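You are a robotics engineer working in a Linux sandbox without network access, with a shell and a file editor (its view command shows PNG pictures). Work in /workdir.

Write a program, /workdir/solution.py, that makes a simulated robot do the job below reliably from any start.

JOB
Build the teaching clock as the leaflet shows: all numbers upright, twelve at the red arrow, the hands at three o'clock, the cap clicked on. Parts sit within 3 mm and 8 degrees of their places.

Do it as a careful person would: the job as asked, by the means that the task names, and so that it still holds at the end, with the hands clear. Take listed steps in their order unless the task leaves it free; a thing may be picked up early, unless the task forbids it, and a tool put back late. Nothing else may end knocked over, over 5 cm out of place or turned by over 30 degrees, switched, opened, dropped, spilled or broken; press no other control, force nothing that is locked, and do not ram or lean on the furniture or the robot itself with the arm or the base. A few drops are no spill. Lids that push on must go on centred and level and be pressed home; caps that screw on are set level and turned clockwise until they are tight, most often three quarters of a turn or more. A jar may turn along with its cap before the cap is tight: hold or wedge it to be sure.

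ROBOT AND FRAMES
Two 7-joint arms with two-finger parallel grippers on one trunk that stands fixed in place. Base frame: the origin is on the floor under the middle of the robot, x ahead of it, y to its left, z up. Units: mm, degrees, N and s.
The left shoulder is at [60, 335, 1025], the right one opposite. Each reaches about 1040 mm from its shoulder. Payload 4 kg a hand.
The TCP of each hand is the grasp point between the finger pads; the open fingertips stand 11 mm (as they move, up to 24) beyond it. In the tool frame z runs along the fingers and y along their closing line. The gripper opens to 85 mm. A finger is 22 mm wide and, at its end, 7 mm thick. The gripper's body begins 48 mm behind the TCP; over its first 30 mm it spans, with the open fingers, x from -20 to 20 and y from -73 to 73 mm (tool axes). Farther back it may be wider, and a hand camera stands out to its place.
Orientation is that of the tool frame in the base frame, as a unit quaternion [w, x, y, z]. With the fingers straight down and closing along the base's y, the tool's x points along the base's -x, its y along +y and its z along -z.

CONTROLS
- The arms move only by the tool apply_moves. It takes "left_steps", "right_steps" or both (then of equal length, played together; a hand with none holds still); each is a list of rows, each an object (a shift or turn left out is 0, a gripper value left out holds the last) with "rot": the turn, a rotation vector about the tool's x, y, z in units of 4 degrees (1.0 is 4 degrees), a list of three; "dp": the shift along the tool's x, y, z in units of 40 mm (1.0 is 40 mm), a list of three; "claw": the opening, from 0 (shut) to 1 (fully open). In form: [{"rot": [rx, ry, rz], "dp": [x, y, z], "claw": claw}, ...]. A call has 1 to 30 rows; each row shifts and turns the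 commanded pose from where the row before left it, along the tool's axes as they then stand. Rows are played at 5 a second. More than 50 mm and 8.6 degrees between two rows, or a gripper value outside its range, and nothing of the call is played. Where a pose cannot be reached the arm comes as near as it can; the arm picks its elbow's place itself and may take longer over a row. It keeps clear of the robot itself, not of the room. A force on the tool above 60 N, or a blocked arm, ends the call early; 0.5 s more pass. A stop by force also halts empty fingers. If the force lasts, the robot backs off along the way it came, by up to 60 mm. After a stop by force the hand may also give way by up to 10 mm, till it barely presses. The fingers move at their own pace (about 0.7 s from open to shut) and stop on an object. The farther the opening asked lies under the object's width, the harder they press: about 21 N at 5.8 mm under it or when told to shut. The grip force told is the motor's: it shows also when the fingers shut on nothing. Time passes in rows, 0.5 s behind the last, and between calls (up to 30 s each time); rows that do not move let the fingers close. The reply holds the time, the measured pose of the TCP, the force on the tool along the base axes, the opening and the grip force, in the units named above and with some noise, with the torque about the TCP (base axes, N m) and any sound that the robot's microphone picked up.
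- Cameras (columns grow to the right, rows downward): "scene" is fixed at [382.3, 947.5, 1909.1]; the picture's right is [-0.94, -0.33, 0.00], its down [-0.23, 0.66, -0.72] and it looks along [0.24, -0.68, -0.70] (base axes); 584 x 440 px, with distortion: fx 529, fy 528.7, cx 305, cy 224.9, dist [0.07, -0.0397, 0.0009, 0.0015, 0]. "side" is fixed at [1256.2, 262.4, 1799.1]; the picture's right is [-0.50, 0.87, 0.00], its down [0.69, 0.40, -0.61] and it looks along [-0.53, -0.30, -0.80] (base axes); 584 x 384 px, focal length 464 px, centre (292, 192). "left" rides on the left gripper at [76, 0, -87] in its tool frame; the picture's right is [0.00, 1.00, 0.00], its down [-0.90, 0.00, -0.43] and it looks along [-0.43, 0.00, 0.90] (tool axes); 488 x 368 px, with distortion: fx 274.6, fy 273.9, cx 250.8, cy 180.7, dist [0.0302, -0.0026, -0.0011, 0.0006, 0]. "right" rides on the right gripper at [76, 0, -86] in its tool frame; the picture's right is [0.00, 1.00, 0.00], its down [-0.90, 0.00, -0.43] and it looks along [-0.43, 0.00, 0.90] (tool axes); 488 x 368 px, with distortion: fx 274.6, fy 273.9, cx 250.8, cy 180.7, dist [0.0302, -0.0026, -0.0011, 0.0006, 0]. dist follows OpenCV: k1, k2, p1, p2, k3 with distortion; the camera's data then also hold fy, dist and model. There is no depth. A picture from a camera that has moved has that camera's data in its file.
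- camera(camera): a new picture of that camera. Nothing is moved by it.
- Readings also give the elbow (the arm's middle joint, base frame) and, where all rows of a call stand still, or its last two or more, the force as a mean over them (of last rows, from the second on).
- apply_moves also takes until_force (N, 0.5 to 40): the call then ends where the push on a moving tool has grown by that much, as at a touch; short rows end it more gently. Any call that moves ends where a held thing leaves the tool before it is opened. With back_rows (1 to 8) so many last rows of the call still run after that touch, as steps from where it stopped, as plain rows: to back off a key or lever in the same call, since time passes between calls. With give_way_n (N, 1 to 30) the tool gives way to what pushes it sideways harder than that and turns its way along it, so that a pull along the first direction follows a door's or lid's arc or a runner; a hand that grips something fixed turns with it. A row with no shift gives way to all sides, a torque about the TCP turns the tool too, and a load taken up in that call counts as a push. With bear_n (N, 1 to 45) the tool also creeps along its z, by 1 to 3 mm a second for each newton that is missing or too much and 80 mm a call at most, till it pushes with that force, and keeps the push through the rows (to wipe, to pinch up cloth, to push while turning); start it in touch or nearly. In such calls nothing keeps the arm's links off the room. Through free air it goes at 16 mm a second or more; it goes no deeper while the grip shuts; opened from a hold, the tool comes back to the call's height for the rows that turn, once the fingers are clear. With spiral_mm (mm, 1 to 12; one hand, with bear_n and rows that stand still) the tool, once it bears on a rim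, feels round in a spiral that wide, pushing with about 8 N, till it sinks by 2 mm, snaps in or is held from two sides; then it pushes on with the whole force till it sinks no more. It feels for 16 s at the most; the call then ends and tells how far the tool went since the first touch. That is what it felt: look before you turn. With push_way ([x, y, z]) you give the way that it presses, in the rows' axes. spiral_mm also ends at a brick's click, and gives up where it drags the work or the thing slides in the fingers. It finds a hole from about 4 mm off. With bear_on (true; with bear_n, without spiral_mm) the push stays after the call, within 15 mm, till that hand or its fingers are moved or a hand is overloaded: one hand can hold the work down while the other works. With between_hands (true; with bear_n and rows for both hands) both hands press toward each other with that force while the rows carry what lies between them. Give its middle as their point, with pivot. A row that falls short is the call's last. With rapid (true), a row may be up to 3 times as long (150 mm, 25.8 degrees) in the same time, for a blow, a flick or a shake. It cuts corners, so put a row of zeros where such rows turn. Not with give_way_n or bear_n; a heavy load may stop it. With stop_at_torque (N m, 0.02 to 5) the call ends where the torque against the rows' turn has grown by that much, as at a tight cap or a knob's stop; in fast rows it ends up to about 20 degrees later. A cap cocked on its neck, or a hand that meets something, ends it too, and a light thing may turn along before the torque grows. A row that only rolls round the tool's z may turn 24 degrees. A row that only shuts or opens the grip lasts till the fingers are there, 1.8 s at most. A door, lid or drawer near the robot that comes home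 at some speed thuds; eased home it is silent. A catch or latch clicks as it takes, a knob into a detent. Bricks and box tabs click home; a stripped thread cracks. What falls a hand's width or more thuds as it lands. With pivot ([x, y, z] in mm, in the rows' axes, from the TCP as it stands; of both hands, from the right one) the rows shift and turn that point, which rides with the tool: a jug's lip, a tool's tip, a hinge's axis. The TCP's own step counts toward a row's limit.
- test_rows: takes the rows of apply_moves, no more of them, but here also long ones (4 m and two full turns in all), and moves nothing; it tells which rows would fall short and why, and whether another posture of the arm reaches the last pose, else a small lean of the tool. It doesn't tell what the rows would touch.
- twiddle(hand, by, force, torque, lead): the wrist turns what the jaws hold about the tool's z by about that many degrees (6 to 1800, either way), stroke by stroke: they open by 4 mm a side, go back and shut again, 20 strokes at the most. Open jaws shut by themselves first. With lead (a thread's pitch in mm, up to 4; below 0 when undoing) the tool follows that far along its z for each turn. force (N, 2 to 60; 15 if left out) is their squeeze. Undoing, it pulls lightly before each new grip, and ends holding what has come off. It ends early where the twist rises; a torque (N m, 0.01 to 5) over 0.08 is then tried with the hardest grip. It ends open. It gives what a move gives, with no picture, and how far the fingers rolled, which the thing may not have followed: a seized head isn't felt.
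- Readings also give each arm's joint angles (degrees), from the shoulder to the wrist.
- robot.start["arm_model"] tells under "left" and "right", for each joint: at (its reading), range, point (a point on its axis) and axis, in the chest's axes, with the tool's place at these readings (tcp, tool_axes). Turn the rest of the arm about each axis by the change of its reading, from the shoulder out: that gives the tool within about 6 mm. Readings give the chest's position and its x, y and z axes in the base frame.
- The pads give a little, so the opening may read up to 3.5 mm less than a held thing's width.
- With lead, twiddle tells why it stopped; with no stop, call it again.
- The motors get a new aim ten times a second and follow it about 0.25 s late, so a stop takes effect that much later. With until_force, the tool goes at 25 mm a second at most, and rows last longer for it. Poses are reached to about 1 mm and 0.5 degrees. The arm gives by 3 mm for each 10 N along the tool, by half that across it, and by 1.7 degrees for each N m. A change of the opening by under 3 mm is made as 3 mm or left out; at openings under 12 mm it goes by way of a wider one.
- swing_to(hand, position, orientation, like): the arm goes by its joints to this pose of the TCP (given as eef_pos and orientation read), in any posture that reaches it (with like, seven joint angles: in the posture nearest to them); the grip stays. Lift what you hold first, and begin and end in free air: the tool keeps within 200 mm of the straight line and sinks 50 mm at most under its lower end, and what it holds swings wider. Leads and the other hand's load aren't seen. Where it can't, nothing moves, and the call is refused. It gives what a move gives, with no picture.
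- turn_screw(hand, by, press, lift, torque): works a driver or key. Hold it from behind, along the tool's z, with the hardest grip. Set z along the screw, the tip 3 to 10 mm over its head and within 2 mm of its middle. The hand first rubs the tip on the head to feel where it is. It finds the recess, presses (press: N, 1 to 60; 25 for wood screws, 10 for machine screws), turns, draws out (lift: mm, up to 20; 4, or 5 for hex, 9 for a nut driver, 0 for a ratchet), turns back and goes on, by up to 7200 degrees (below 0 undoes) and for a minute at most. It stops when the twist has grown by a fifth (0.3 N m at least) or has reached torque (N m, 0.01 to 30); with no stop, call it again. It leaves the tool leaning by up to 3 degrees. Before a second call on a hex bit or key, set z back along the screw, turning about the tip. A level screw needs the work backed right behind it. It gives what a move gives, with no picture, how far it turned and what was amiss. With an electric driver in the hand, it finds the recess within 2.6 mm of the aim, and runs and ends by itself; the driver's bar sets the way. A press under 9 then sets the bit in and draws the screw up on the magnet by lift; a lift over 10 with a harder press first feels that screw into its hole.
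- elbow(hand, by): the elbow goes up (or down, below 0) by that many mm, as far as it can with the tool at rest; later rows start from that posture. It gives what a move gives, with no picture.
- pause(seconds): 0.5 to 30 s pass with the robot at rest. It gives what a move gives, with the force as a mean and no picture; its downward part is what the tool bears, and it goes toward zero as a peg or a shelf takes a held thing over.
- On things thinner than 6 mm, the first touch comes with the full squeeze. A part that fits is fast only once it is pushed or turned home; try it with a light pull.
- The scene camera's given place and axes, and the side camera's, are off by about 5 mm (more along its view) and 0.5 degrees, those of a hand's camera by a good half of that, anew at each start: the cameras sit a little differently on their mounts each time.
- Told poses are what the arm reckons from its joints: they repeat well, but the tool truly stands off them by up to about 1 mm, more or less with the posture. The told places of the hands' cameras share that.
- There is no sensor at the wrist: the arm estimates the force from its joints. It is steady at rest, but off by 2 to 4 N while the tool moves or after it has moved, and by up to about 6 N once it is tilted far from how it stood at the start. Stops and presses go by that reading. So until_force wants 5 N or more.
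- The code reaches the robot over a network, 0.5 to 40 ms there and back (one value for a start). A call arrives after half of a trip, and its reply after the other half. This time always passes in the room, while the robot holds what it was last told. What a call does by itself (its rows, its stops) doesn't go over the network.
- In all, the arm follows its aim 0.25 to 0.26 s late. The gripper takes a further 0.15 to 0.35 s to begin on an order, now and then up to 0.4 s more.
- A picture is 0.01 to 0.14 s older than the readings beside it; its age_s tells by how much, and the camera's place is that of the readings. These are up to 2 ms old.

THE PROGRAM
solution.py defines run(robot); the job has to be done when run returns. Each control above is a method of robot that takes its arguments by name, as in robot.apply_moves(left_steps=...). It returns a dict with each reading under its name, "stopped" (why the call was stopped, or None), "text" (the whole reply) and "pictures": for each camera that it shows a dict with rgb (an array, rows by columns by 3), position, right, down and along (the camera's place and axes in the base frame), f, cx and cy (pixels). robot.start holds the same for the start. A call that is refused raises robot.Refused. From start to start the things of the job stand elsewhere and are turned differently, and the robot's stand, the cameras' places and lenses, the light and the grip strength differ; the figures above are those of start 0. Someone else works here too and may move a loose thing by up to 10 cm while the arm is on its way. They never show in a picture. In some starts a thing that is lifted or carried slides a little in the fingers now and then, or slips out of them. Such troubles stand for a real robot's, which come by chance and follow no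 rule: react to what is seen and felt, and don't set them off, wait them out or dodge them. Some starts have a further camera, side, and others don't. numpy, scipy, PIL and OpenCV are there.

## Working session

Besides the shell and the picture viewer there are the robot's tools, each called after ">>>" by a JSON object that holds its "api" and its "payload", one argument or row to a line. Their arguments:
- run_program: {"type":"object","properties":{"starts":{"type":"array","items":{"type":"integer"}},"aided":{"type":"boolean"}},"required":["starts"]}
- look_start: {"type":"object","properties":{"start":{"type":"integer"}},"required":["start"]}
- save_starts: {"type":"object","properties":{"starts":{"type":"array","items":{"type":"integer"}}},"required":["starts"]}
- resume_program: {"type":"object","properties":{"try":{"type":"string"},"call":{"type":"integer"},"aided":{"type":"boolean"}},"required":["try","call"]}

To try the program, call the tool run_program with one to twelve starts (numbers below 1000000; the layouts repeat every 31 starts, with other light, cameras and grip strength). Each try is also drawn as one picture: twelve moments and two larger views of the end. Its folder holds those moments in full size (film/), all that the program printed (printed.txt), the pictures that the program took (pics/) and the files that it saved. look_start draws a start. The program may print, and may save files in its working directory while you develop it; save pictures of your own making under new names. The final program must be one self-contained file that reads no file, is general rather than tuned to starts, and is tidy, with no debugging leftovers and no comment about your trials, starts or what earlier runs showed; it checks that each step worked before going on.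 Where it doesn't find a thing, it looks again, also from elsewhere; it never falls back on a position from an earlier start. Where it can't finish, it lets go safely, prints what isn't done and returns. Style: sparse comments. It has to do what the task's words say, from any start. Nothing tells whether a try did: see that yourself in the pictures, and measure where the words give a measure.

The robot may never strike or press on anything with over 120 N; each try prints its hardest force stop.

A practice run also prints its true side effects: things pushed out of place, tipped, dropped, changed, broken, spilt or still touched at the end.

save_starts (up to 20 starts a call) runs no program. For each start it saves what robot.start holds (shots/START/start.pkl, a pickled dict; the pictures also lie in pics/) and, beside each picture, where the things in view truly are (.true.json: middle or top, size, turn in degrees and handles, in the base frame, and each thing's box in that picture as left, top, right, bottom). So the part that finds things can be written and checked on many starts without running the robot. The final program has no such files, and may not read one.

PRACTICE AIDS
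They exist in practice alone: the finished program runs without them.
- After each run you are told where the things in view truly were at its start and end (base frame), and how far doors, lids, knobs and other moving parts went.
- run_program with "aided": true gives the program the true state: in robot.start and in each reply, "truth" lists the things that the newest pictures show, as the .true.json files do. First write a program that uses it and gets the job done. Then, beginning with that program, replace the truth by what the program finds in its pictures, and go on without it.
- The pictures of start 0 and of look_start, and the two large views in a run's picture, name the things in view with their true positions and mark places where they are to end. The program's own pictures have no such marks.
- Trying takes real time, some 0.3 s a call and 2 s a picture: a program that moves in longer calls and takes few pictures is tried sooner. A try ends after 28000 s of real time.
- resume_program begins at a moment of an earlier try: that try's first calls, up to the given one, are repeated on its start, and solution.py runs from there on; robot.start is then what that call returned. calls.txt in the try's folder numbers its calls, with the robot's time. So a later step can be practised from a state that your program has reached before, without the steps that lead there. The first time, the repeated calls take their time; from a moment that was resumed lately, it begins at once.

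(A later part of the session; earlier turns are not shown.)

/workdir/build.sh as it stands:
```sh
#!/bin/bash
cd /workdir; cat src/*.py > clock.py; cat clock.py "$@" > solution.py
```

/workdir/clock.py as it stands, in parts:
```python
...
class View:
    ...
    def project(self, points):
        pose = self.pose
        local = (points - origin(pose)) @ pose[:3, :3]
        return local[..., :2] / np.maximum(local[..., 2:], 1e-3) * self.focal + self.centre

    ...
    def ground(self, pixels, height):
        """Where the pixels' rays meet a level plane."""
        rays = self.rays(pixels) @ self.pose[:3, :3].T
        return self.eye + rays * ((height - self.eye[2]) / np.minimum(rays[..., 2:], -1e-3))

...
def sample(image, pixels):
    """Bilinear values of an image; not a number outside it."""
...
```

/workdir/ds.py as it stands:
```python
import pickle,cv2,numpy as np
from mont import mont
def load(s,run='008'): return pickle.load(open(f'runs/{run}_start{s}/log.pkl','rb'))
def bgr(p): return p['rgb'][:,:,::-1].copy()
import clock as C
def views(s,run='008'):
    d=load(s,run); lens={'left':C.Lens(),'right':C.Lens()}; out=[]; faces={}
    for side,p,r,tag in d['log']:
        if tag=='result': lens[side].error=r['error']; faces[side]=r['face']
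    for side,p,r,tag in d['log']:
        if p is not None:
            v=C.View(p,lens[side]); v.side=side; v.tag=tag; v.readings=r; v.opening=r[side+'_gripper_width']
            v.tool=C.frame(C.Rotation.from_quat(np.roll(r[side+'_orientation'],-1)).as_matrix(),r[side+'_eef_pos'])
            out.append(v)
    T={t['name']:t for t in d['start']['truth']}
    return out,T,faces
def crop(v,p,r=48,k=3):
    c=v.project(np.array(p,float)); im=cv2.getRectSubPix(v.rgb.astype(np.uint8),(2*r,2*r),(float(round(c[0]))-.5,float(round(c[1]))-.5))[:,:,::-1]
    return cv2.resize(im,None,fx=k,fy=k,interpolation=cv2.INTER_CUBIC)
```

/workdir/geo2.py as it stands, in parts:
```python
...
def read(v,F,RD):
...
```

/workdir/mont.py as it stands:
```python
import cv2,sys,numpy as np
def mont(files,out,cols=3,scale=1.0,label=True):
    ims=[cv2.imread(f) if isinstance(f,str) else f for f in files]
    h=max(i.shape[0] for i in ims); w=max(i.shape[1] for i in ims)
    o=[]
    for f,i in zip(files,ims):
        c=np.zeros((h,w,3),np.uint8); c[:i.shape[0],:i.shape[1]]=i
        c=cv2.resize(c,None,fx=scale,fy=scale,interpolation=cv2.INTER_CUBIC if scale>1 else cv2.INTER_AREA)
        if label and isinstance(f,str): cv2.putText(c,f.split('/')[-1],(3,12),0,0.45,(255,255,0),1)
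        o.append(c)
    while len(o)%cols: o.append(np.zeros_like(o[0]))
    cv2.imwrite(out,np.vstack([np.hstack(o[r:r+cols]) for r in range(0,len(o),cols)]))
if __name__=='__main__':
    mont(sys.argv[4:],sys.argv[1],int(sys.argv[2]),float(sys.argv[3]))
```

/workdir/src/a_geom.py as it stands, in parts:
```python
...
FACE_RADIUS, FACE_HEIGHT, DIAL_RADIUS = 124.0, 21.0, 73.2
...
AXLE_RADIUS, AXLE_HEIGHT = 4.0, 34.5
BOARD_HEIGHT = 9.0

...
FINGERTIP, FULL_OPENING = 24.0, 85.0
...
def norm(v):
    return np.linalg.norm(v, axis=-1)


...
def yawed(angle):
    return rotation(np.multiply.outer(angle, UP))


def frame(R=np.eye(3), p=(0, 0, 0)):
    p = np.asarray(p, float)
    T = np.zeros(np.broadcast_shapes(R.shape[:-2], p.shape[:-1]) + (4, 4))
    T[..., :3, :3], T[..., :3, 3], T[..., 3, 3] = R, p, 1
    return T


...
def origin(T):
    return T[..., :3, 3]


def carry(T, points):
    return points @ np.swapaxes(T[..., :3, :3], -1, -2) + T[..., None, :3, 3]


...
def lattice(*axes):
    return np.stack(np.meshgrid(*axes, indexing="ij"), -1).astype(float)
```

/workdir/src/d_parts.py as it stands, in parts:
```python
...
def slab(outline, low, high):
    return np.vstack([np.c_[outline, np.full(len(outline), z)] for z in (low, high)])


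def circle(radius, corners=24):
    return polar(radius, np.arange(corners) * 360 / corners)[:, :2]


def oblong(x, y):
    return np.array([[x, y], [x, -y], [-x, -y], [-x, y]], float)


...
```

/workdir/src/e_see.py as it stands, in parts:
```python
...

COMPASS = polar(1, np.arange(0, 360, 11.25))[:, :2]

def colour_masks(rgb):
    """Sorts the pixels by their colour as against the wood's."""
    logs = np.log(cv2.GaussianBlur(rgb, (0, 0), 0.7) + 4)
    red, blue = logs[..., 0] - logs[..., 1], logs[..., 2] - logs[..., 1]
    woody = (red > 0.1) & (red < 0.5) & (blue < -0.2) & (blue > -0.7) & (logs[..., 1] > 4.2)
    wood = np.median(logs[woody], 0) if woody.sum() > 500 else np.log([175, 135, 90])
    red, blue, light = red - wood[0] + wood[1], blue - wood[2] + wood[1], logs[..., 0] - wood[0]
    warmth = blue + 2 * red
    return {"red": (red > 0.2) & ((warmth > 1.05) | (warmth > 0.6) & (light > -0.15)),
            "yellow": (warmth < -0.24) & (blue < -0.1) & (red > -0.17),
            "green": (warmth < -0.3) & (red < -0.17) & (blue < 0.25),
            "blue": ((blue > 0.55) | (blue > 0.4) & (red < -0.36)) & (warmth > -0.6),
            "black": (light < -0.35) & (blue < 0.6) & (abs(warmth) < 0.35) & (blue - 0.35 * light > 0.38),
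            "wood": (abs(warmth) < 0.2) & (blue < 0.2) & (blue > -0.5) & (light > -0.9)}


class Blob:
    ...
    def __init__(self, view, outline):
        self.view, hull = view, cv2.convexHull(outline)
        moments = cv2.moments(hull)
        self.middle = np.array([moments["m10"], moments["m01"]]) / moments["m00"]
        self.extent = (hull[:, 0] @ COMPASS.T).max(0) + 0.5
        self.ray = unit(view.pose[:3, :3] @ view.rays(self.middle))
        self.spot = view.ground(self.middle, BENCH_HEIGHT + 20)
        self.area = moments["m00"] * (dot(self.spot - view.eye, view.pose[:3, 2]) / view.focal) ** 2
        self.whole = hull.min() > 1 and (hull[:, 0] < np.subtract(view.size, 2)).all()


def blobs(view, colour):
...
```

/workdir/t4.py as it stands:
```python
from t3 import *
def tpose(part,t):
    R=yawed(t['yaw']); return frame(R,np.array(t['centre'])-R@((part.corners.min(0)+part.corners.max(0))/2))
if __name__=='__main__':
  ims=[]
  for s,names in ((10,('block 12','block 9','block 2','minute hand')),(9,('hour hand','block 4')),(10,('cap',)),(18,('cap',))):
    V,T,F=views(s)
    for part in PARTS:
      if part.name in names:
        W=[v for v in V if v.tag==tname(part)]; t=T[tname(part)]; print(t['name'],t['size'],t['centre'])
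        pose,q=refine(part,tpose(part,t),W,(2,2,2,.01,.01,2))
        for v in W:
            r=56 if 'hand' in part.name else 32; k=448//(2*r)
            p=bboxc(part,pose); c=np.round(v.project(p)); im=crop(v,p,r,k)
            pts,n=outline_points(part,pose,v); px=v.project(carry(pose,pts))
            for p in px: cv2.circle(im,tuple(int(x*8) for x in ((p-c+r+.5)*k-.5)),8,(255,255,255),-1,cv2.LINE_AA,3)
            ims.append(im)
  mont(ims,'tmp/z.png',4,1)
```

View /workdir/tmp/z.png

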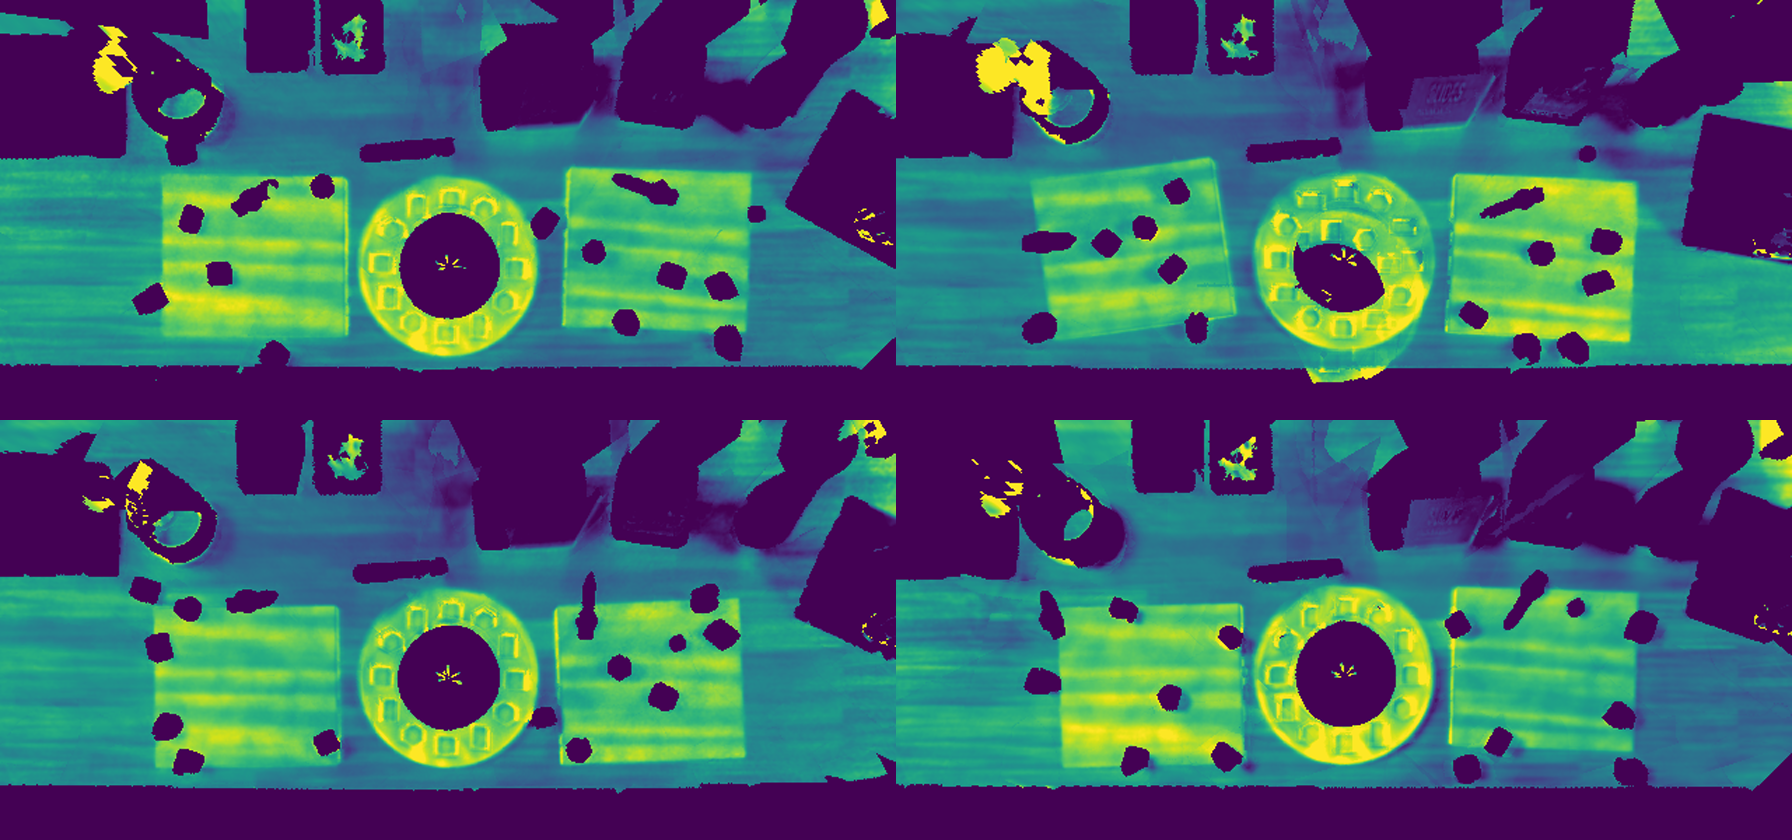

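```bash
cd /workdir
cat > src/g_bench.py <<'E'
# ---------------------------------------------------------------- the bench and what is in the way

CELL, BENCH_CORNER, BENCH_CELLS = 2.0, np.array([200.0, -800.0]), (440, 860)

# Boxes round the hand in the tool frame. Those of side 1 or -1 ride on a finger, with y from its pad.
FINGER_BOXES = [((-11, 0, -13), (11, 8, FINGERTIP)), ((-20, 0, -30), (20, 22, -13)), ((-20, -15, -78), (20, 45, -30))]
BODY_BOXES = [((-40, -36, -150), (40, 36, -78)), ((-48, -44, -250), (48, 44, -150)), ((55, -18, -120), (98, 18, -78)),
              ((-60, -18, -120), (-36, 18, -76)), ((40, -48, -180), (88, 48, -148))]


class Box:
    def __init__(self, low, high, side=0):
        low, high = np.array([low, high], float) * [1, side or 1, 1]
        self.side, self.middle, self.half = side, (low + high) / 2, abs(high - low) / 2
        self.pad = high[2] == FINGERTIP
        counts = np.ceil(self.half / (3 if self.pad else 8)).astype(int) + 1
        grid = lattice(*[np.linspace(-1, 1, count) for count in counts]).reshape(-1, 3)
        self.skin = (grid[abs(grid).max(1) == 1] * self.half).astype(np.float32)

    def placed(self, tools, opening):
        middle = self.middle + np.multiply.outer(self.side * np.asarray(opening) / 2, [0, 1, 0])
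        return tools @ frame(p=middle)


HAND = ([Box(*box, side) for box in FINGER_BOXES for side in (1, -1)] + [Box(*box) for box in BODY_BOXES])


def hand_mask(view):
    """The pixels that the fingers may cover."""
    mask = np.zeros(view.rgb.shape[:2], np.uint8)
    for box in HAND[:4]:
        pixels = view.project(carry(box.placed(view.tool, view.opening), box.skin))
        cv2.fillConvexPoly(mask, cv2.convexHull(pixels.clip(-2000, 2000).astype(np.int32)), 1)
    return cv2.dilate(mask, np.ones((5, 5))) > 0


def cell_middles(every=1):
    return lattice(*[np.arange(0, count, every) * CELL + at for count, at in zip(BENCH_CELLS, BENCH_CORNER)])


def spread(heights, radius):
    size = 2 * round(radius / CELL) + 1
    shape = cv2.MORPH_ELLIPSE if radius < 20 else cv2.MORPH_RECT
    return cv2.dilate(heights, cv2.getStructuringElement(shape, (size, size)))


def pile(heights, points):
    """Raises the heights under a convex body to its top."""
    footprint = np.zeros(heights.shape, np.uint8)
    cells = np.round((points[:, :2] - BENCH_CORNER) / CELL * 8).astype(np.int32)[:, ::-1]
    cv2.fillConvexPoly(footprint, cv2.convexHull(cells.copy()), 1, shift=3)
    np.maximum(heights, footprint * np.float32(points[:, 2].max()), out=heights)


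class Relief:
    """Heights over the bench, widened by the berth that the pads and the rest of the hand keep."""

    def __init__(self, heights):
        self.exact = heights
        self.narrow, self.wide, self.nearby = (spread(heights, radius) for radius in (2, 8, 96))

    @staticmethod
    def above(heights, points):
        cells = ((points[..., :2] - BENCH_CORNER.astype(np.float32)) / CELL + 0.5).astype(np.int32)
        return points[..., 2] - heights[cells[..., 0].clip(0, BENCH_CELLS[0] - 1), cells[..., 1].clip(0, BENCH_CELLS[1] - 1)]

    def clearance(self, tools, opening):
        """How high the hand stays over the relief at each pose, up to 20 mm, and how many of its points dip in."""
        gap, dips = np.full(len(tools), 20.0), np.zeros(len(tools))
        for box in HAND:
            placed = box.placed(tools, opening).astype(np.float32)
            low = self.above(self.nearby, origin(placed)) - abs(placed[:, 2, :3]) @ box.half < 25
            for some in np.array_split(np.flatnonzero(low), low.sum() // 5000 + 1):
                points = carry(placed[some], box.skin)
                over = self.above(self.narrow, points) if box.pad else self.above(self.wide, points) - 4
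                gap[some] = np.minimum(gap[some], over.min(1))
                dips[some] += (over < 0).sum(1)
        return gap, dips


class Bench:
    """The bench top with its boards, and the things on it that are no part of the job."""

    def __init__(self, height):
        self.height = height
        self.ground = np.full(BENCH_CELLS, height, np.float32)
        self.clutter = Relief(np.zeros(BENCH_CELLS, np.float32))

    def relief(self, face, placed):
        """The ground with the clock face and the placed parts, given as pairs of part and pose."""
        heights = self.ground.copy()
        if face is not None:
            pile(heights, carry(face, slab(circle(FACE_RADIUS, 72), 0, 0)))
            pile(heights, carry(face, slab(circle(AXLE_RADIUS), 0, AXLE_HEIGHT)))
        for part, pose in placed:
            for piece in part.pieces:
                pile(heights, carry(pose, piece))
        return Relief(heights)

    def chart_boards(self, views, face):
        """The boards are oblongs a little redder than the bench."""
        places = cell_middles()
        points = np.dstack([places, np.full(BENCH_CELLS, self.height + BOARD_HEIGHT)])
        tints = []
        for view in views:
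            tint = np.log(view.rgb[..., 0] / view.rgb[..., 2])
            wood = cv2.erode(view.masks["wood"].astype(np.uint8), np.ones((5, 5))) > 0
            tints.append(sample(np.where(wood, tint, np.float32("nan")), view.project(points)))
        seen = np.isfinite(tints) & (norm(places - face[:2, 3]) > FACE_RADIUS + 8)
        tints, biases = np.where(seen, tints, 0), 0
        for _ in range(5):
            mosaic = (tints - seen * biases).sum(0) / seen.sum(0).clip(1)
            biases = (tints - seen * mosaic).sum((1, 2), keepdims=True) / seen.sum((1, 2), keepdims=True).clip(1)
        known = seen.any(0).astype(np.float32)
        mosaic = (mosaic - cv2.blur(mosaic, (31, 31)) / cv2.blur(known, (31, 31)).clip(0.01)) * known
        around, yaws, scores = lattice(*[np.arange(-190, 191, CELL)] * 2), np.arange(-30, 30.1, 1), []
        for yaw in yaws:
            beyond = (abs(around @ yawed(yaw)[:2, :2]) - BOARD_SIZE / 2).max(-1)
            edge = -beyond * np.exp(-(beyond / 6) ** 2)
            scores.append(cv2.filter2D(mosaic.astype(np.float32), -1, edge / abs(edge).sum()))
        score, yaw = np.max(scores, 0), yaws[np.argmax(scores, 0)]
        self.ground[:] = self.height
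        for _ in range(2):
            peak = np.unravel_index(score.argmax(), score.shape)
            board = frame(yawed(yaw[peak]), points[peak])
            if score[peak] > 0.008:
                pile(self.ground, carry(board, slab(oblong(*BOARD_SIZE / 2), 0, 0)))
            self.dbg = score[peak]; print(score[peak], points[peak], yaw[peak])
            score[norm(places - places[peak]) < BOARD_SIZE.min()] = 0

    def chart_clutter(self, views, face):
        """Carves away the space through which some view shows wood, the dial or a part."""
        places, levels = cell_middles(3), self.height + np.arange(6, 320, 12)
        points = np.stack([np.dstack([places, np.full(places.shape[:2], z)]) for z in levels]).astype(np.float32)
        free, seen = np.zeros(points.shape[:-1], bool), np.zeros(points.shape[:-1], int)
        for view in views:
            known = view.masks["wood"].astype(np.uint8)
            hulls = [blob.hull for colour in COLOURS for blob in blobs(view, colour)]
            hulls.append(view.project(carry(face, slab(circle(FACE_RADIUS), 0, 0)))[:24].clip(-2000, 2000))
            for hull in hulls:
                cv2.fillConvexPoly(known, hull.astype(np.int32), 1)
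            known = cv2.morphologyEx(known, cv2.MORPH_CLOSE, np.ones((5, 5)))
            known = cv2.morphologyEx(known, cv2.MORPH_OPEN, np.ones((9, 9))).astype(np.float32)
            known[hand_mask(view)] = np.nan
            shown = sample(cv2.erode(known, np.ones((3, 3))), view.project(points))
            free, seen = free | (shown > 0.5), seen + np.isfinite(shown)
        behind_edge = np.maximum.accumulate(free[0], 0)
        standing = np.minimum.accumulate(~free & behind_edge & (seen[0] > 1), 0)
        tops = np.where(standing[0], self.height + 12 * standing.sum(0), 0).astype(np.float32)
        tops = cv2.morphologyEx(tops, cv2.MORPH_OPEN, np.ones((2, 2)))
        self.clutter = Relief(cv2.resize(tops, BENCH_CELLS[::-1], interpolation=cv2.INTER_NEAREST))


E
python3 - <<'E'
p='src/a_geom.py'; s=open(p).read()
s=s.replace("BOARD_HEIGHT = 9.0","BOARD_SIZE, BOARD_HEIGHT = np.array([226.0, 262.0]), 9.0")
open(p,'w').write(s)
p='src/e_see.py'; s=open(p).read()
s=s.replace('''        self.view, hull = view, cv2.convexHull(outline)
        moments = cv2.moments(hull)
''','''        self.view, self.hull = view, cv2.convexHull(outline)[:, 0]
        moments = cv2.moments(self.hull)
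''').replace("(hull[:, 0] @ COMPASS.T)","(self.hull @ COMPASS.T)").replace("self.whole = hull.min() > 1 and (hull[:, 0] < np.subtract(view.size, 2)).all()",
"self.whole = self.hull.min() > 1 and (self.hull < np.subtract(view.size, 2)).all()")
s=s.replace("COMPASS =",'COLOURS = ("red", "yellow", "green", "blue", "black")\nCOMPASS =')
open(p,'w').write(s)
E
./build.sh ex_collect.py; cat > t9.py <<'E'
from t4 import *
ims=[]
for s in (5,9,10,18):
    V,T,F=views(s); W=[v for v in V if v.tag in('survey','cal','find')]
    b=Bench(850); t0=time.time(); b.chart_boards(W,F['right']); t1=time.time(); b.chart_clutter(W,F['right']); print(t1-t0,time.time()-t1)
    H=np.maximum(b.relief(F['right'],[]).exact,b.clutter.exact)
    im=cv2.applyColorMap((np.sqrt((H-850)/320)*255).clip(0,255).astype(np.uint8),cv2.COLORMAP_TURBO)
    for n,t in T.items(): c=(np.array(t['centre'][:2])-BENCH_CORNER)/2; cv2.circle(im,(int(c[1]),int(c[0])),6,(255,255,255),1)
    ims.append(im[::-1,::-1].copy())
mont(ims,'tmp/z.png',2,1.1)
v=W[5]; im=v.rgb[...,::-1].astype(np.uint8).copy(); im[hand_mask(v),2]=160; cv2.imwrite('tmp/z2.png',im)
E
python3 t9.py
```

```text
0.050619427 [ 646. -184.  859.] -2.0
0.028573483 [636. 384. 859.] 0.0
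1.842237949371338 0.7576467990875244
0.046112016 [ 634. -232.  859.] -2.0
0.02869334 [646. 348. 859.] 9.0
1.5782876014709473 0.7566525936126709
0.045307368 [ 626. -234.  859.] 3.0
0.027035093 [620. 338. 859.] 1.0
1.63728666305542 0.7046749591827393
0.050021794 [646. -82. 859.] -2.0
0.032569457 [622. 474. 859.] 1.0
1.5241715908050537 0.6771376132965088
```

View /workdir/tmp/z.png

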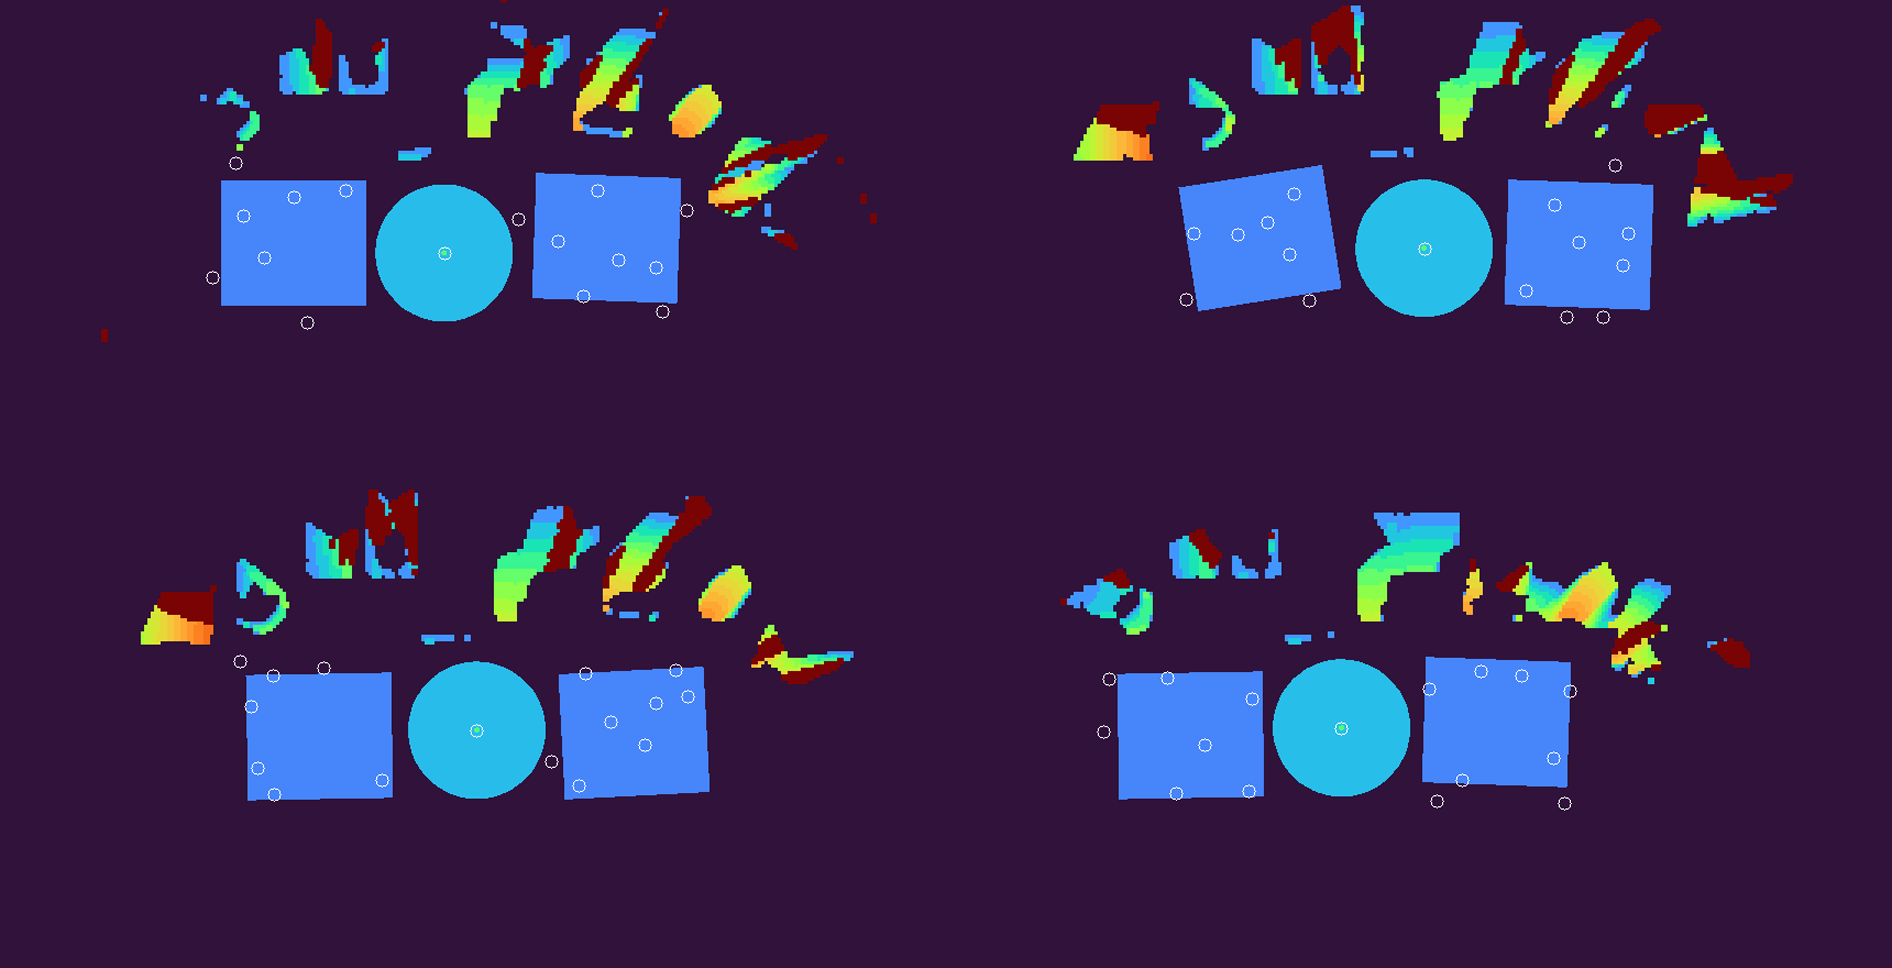

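View /workdir/tmp/z2.png

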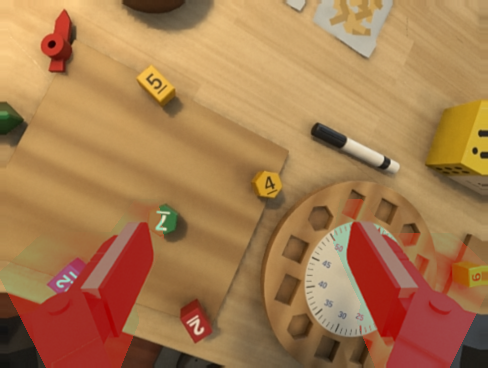

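```bash
cd /workdir && python3 - <<'E'
p='src/g_bench.py'; s=open(p).read()
s=s.replace("            self.dbg = score[peak]; print(score[peak], points[peak], yaw[peak])\n","").replace("score[peak] > 0.008","score[peak] > 0.012")
a=s.index("    def chart_clutter")
s=s[:a]+'''    def chart_clutter(self, views, face):
        """Carves away the space through which the views show wood, the clock face or a part."""
        places, levels = cell_middles(3), self.height + np.arange(6, 320, 12)
        points = np.stack([np.dstack([places, np.full(places.shape[:2], z)]) for z in levels]).astype(np.float32)
        free, seen = np.zeros((2,) + points.shape[:-1])
        for view in views:
            known = view.masks["wood"].astype(np.uint8)
            hulls = [blob.hull for colour in COLOURS for blob in blobs(view, colour)]
            hulls.append(view.project(carry(face, slab(circle(FACE_RADIUS), 0, 0)))[:24].clip(-2000, 2000))
            for hull in hulls:
                cv2.fillConvexPoly(known, hull.astype(np.int32), 1)
                cv2.polylines(known, [hull.astype(np.int32)], True, 1, 5)
            known = cv2.morphologyEx(cv2.medianBlur(known, 3), cv2.MORPH_OPEN, np.ones((7, 7)))
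            _, regions, sizes, _ = cv2.connectedComponentsWithStats(known)
            known = (known * (sizes[regions, cv2.CC_STAT_AREA] > 8000)).astype(np.float32)
            known[hand_mask(view)] = np.nan
            shown = sample(known, view.project(points))
            free, seen = free + (shown > 0.5), seen + np.isfinite(shown)
        open_ground = free[0] > 0.5 * seen[0]
        front = np.percentile(places[open_ground][:, 0], 2)
        footprint = ~open_ground & (seen[0] > 0) & (places[..., 0] > front + 40)
        footprint = cv2.morphologyEx(footprint.astype(np.uint8), cv2.MORPH_OPEN, np.ones((2, 2)))
        standing = np.minimum.accumulate(free <= 0.34 * seen, 0).sum(0).astype(np.float32)
        tops = footprint * (self.height + 12 * cv2.dilate(standing * footprint, np.ones((3, 3))))
        self.clutter = Relief(np.kron(tops, np.ones((3, 3), np.float32))[1:, 1:][:BENCH_CELLS[0], :BENCH_CELLS[1]])


'''
s=s.replace("    return cv2.dilate(mask, np.ones((5, 5))) > 0","    mask[-view.size[1] // 6:] = 1\n    return cv2.dilate(mask, np.ones((5, 5))) > 0")
open(p,'w').write(s)
p='src/e_see.py'; s=open(p).read()
s=s.replace('''(blue < 0.2) & (blue > -0.5)''','''(blue < 0.17) & (blue > -0.5)''')
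open(p,'w').write(s)
E
./build.sh ex_collect.py; python3 t9.py
```

```text
1.8337507247924805 0.764091968536377
1.6574041843414307 0.8115651607513428
1.5325984954833984 0.7701117992401123
1.4733247756958008 0.724076509475708
```

View /workdir/tmp/z.png

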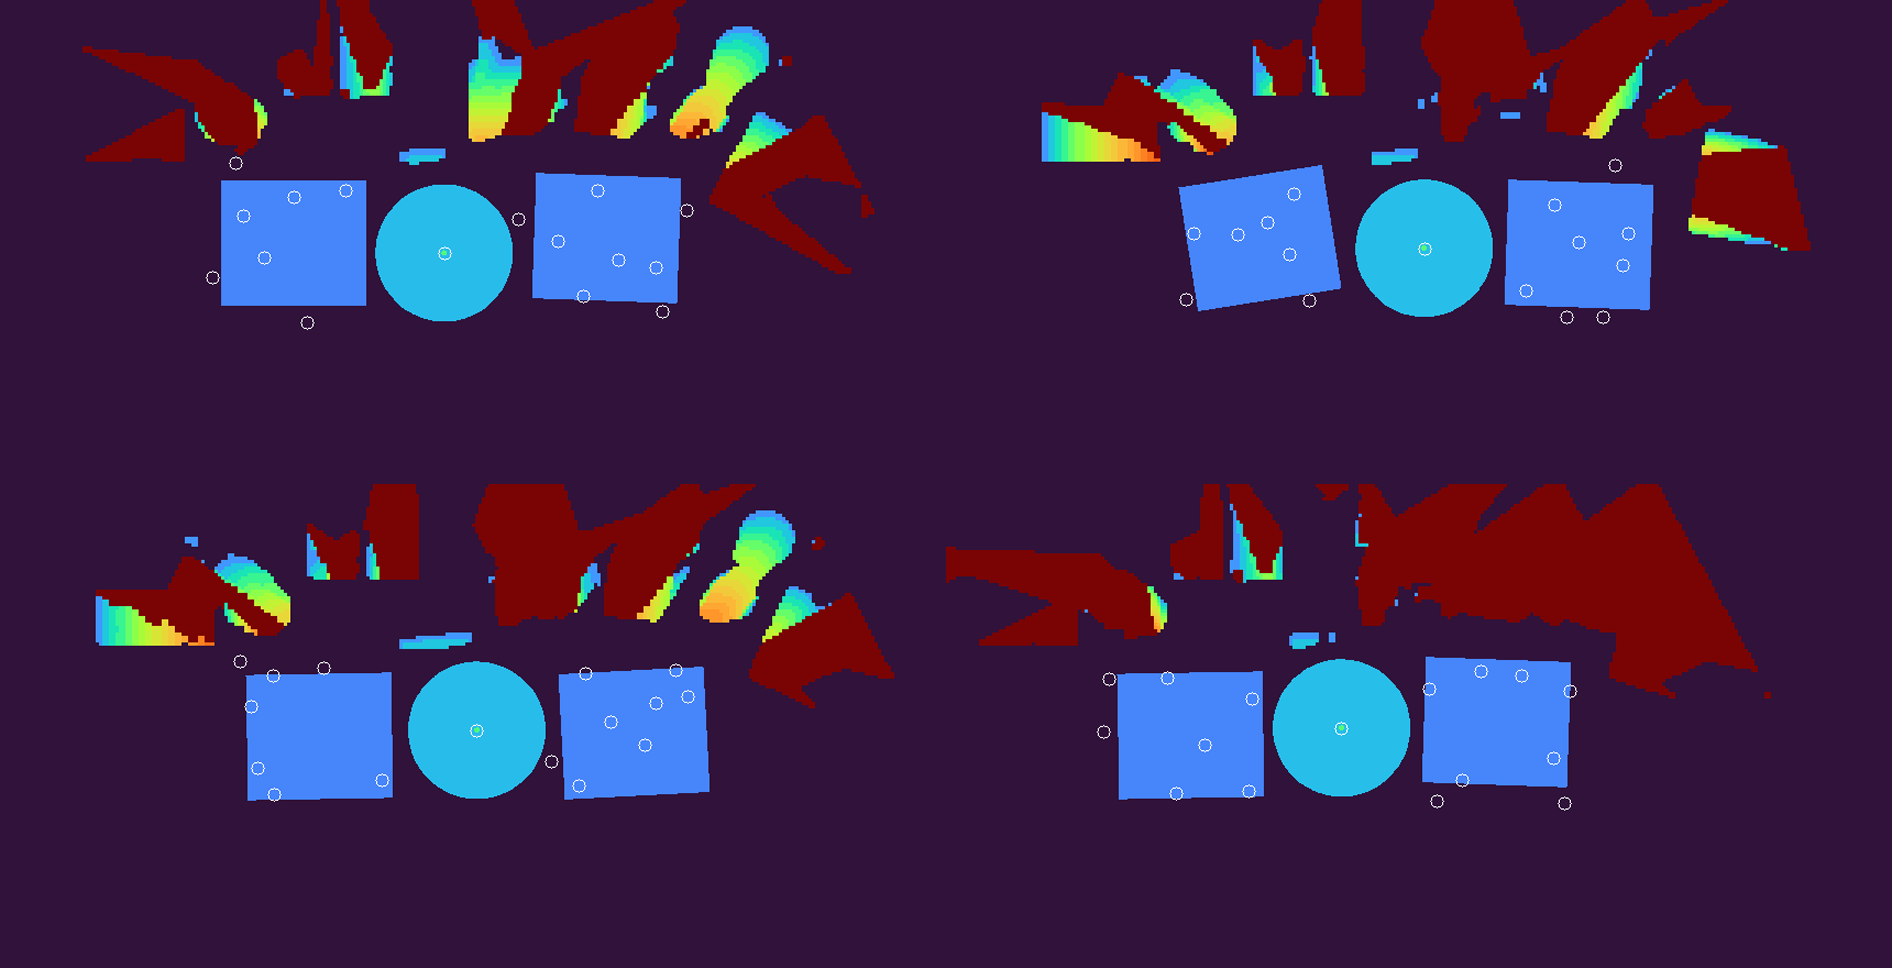

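```bash
cd /workdir && python3 -c "
from ds import *
ims=[]
for s in (5,9,14,22):
    d=pickle.load(open(f'shots/{s}/start.pkl','rb'))['pictures']
    ims.append(bgr(d['side'] if 'side' in d else d['scene']))
mont(ims,'tmp/z.png',2,1.5)
"
```

```text
(no output)
```

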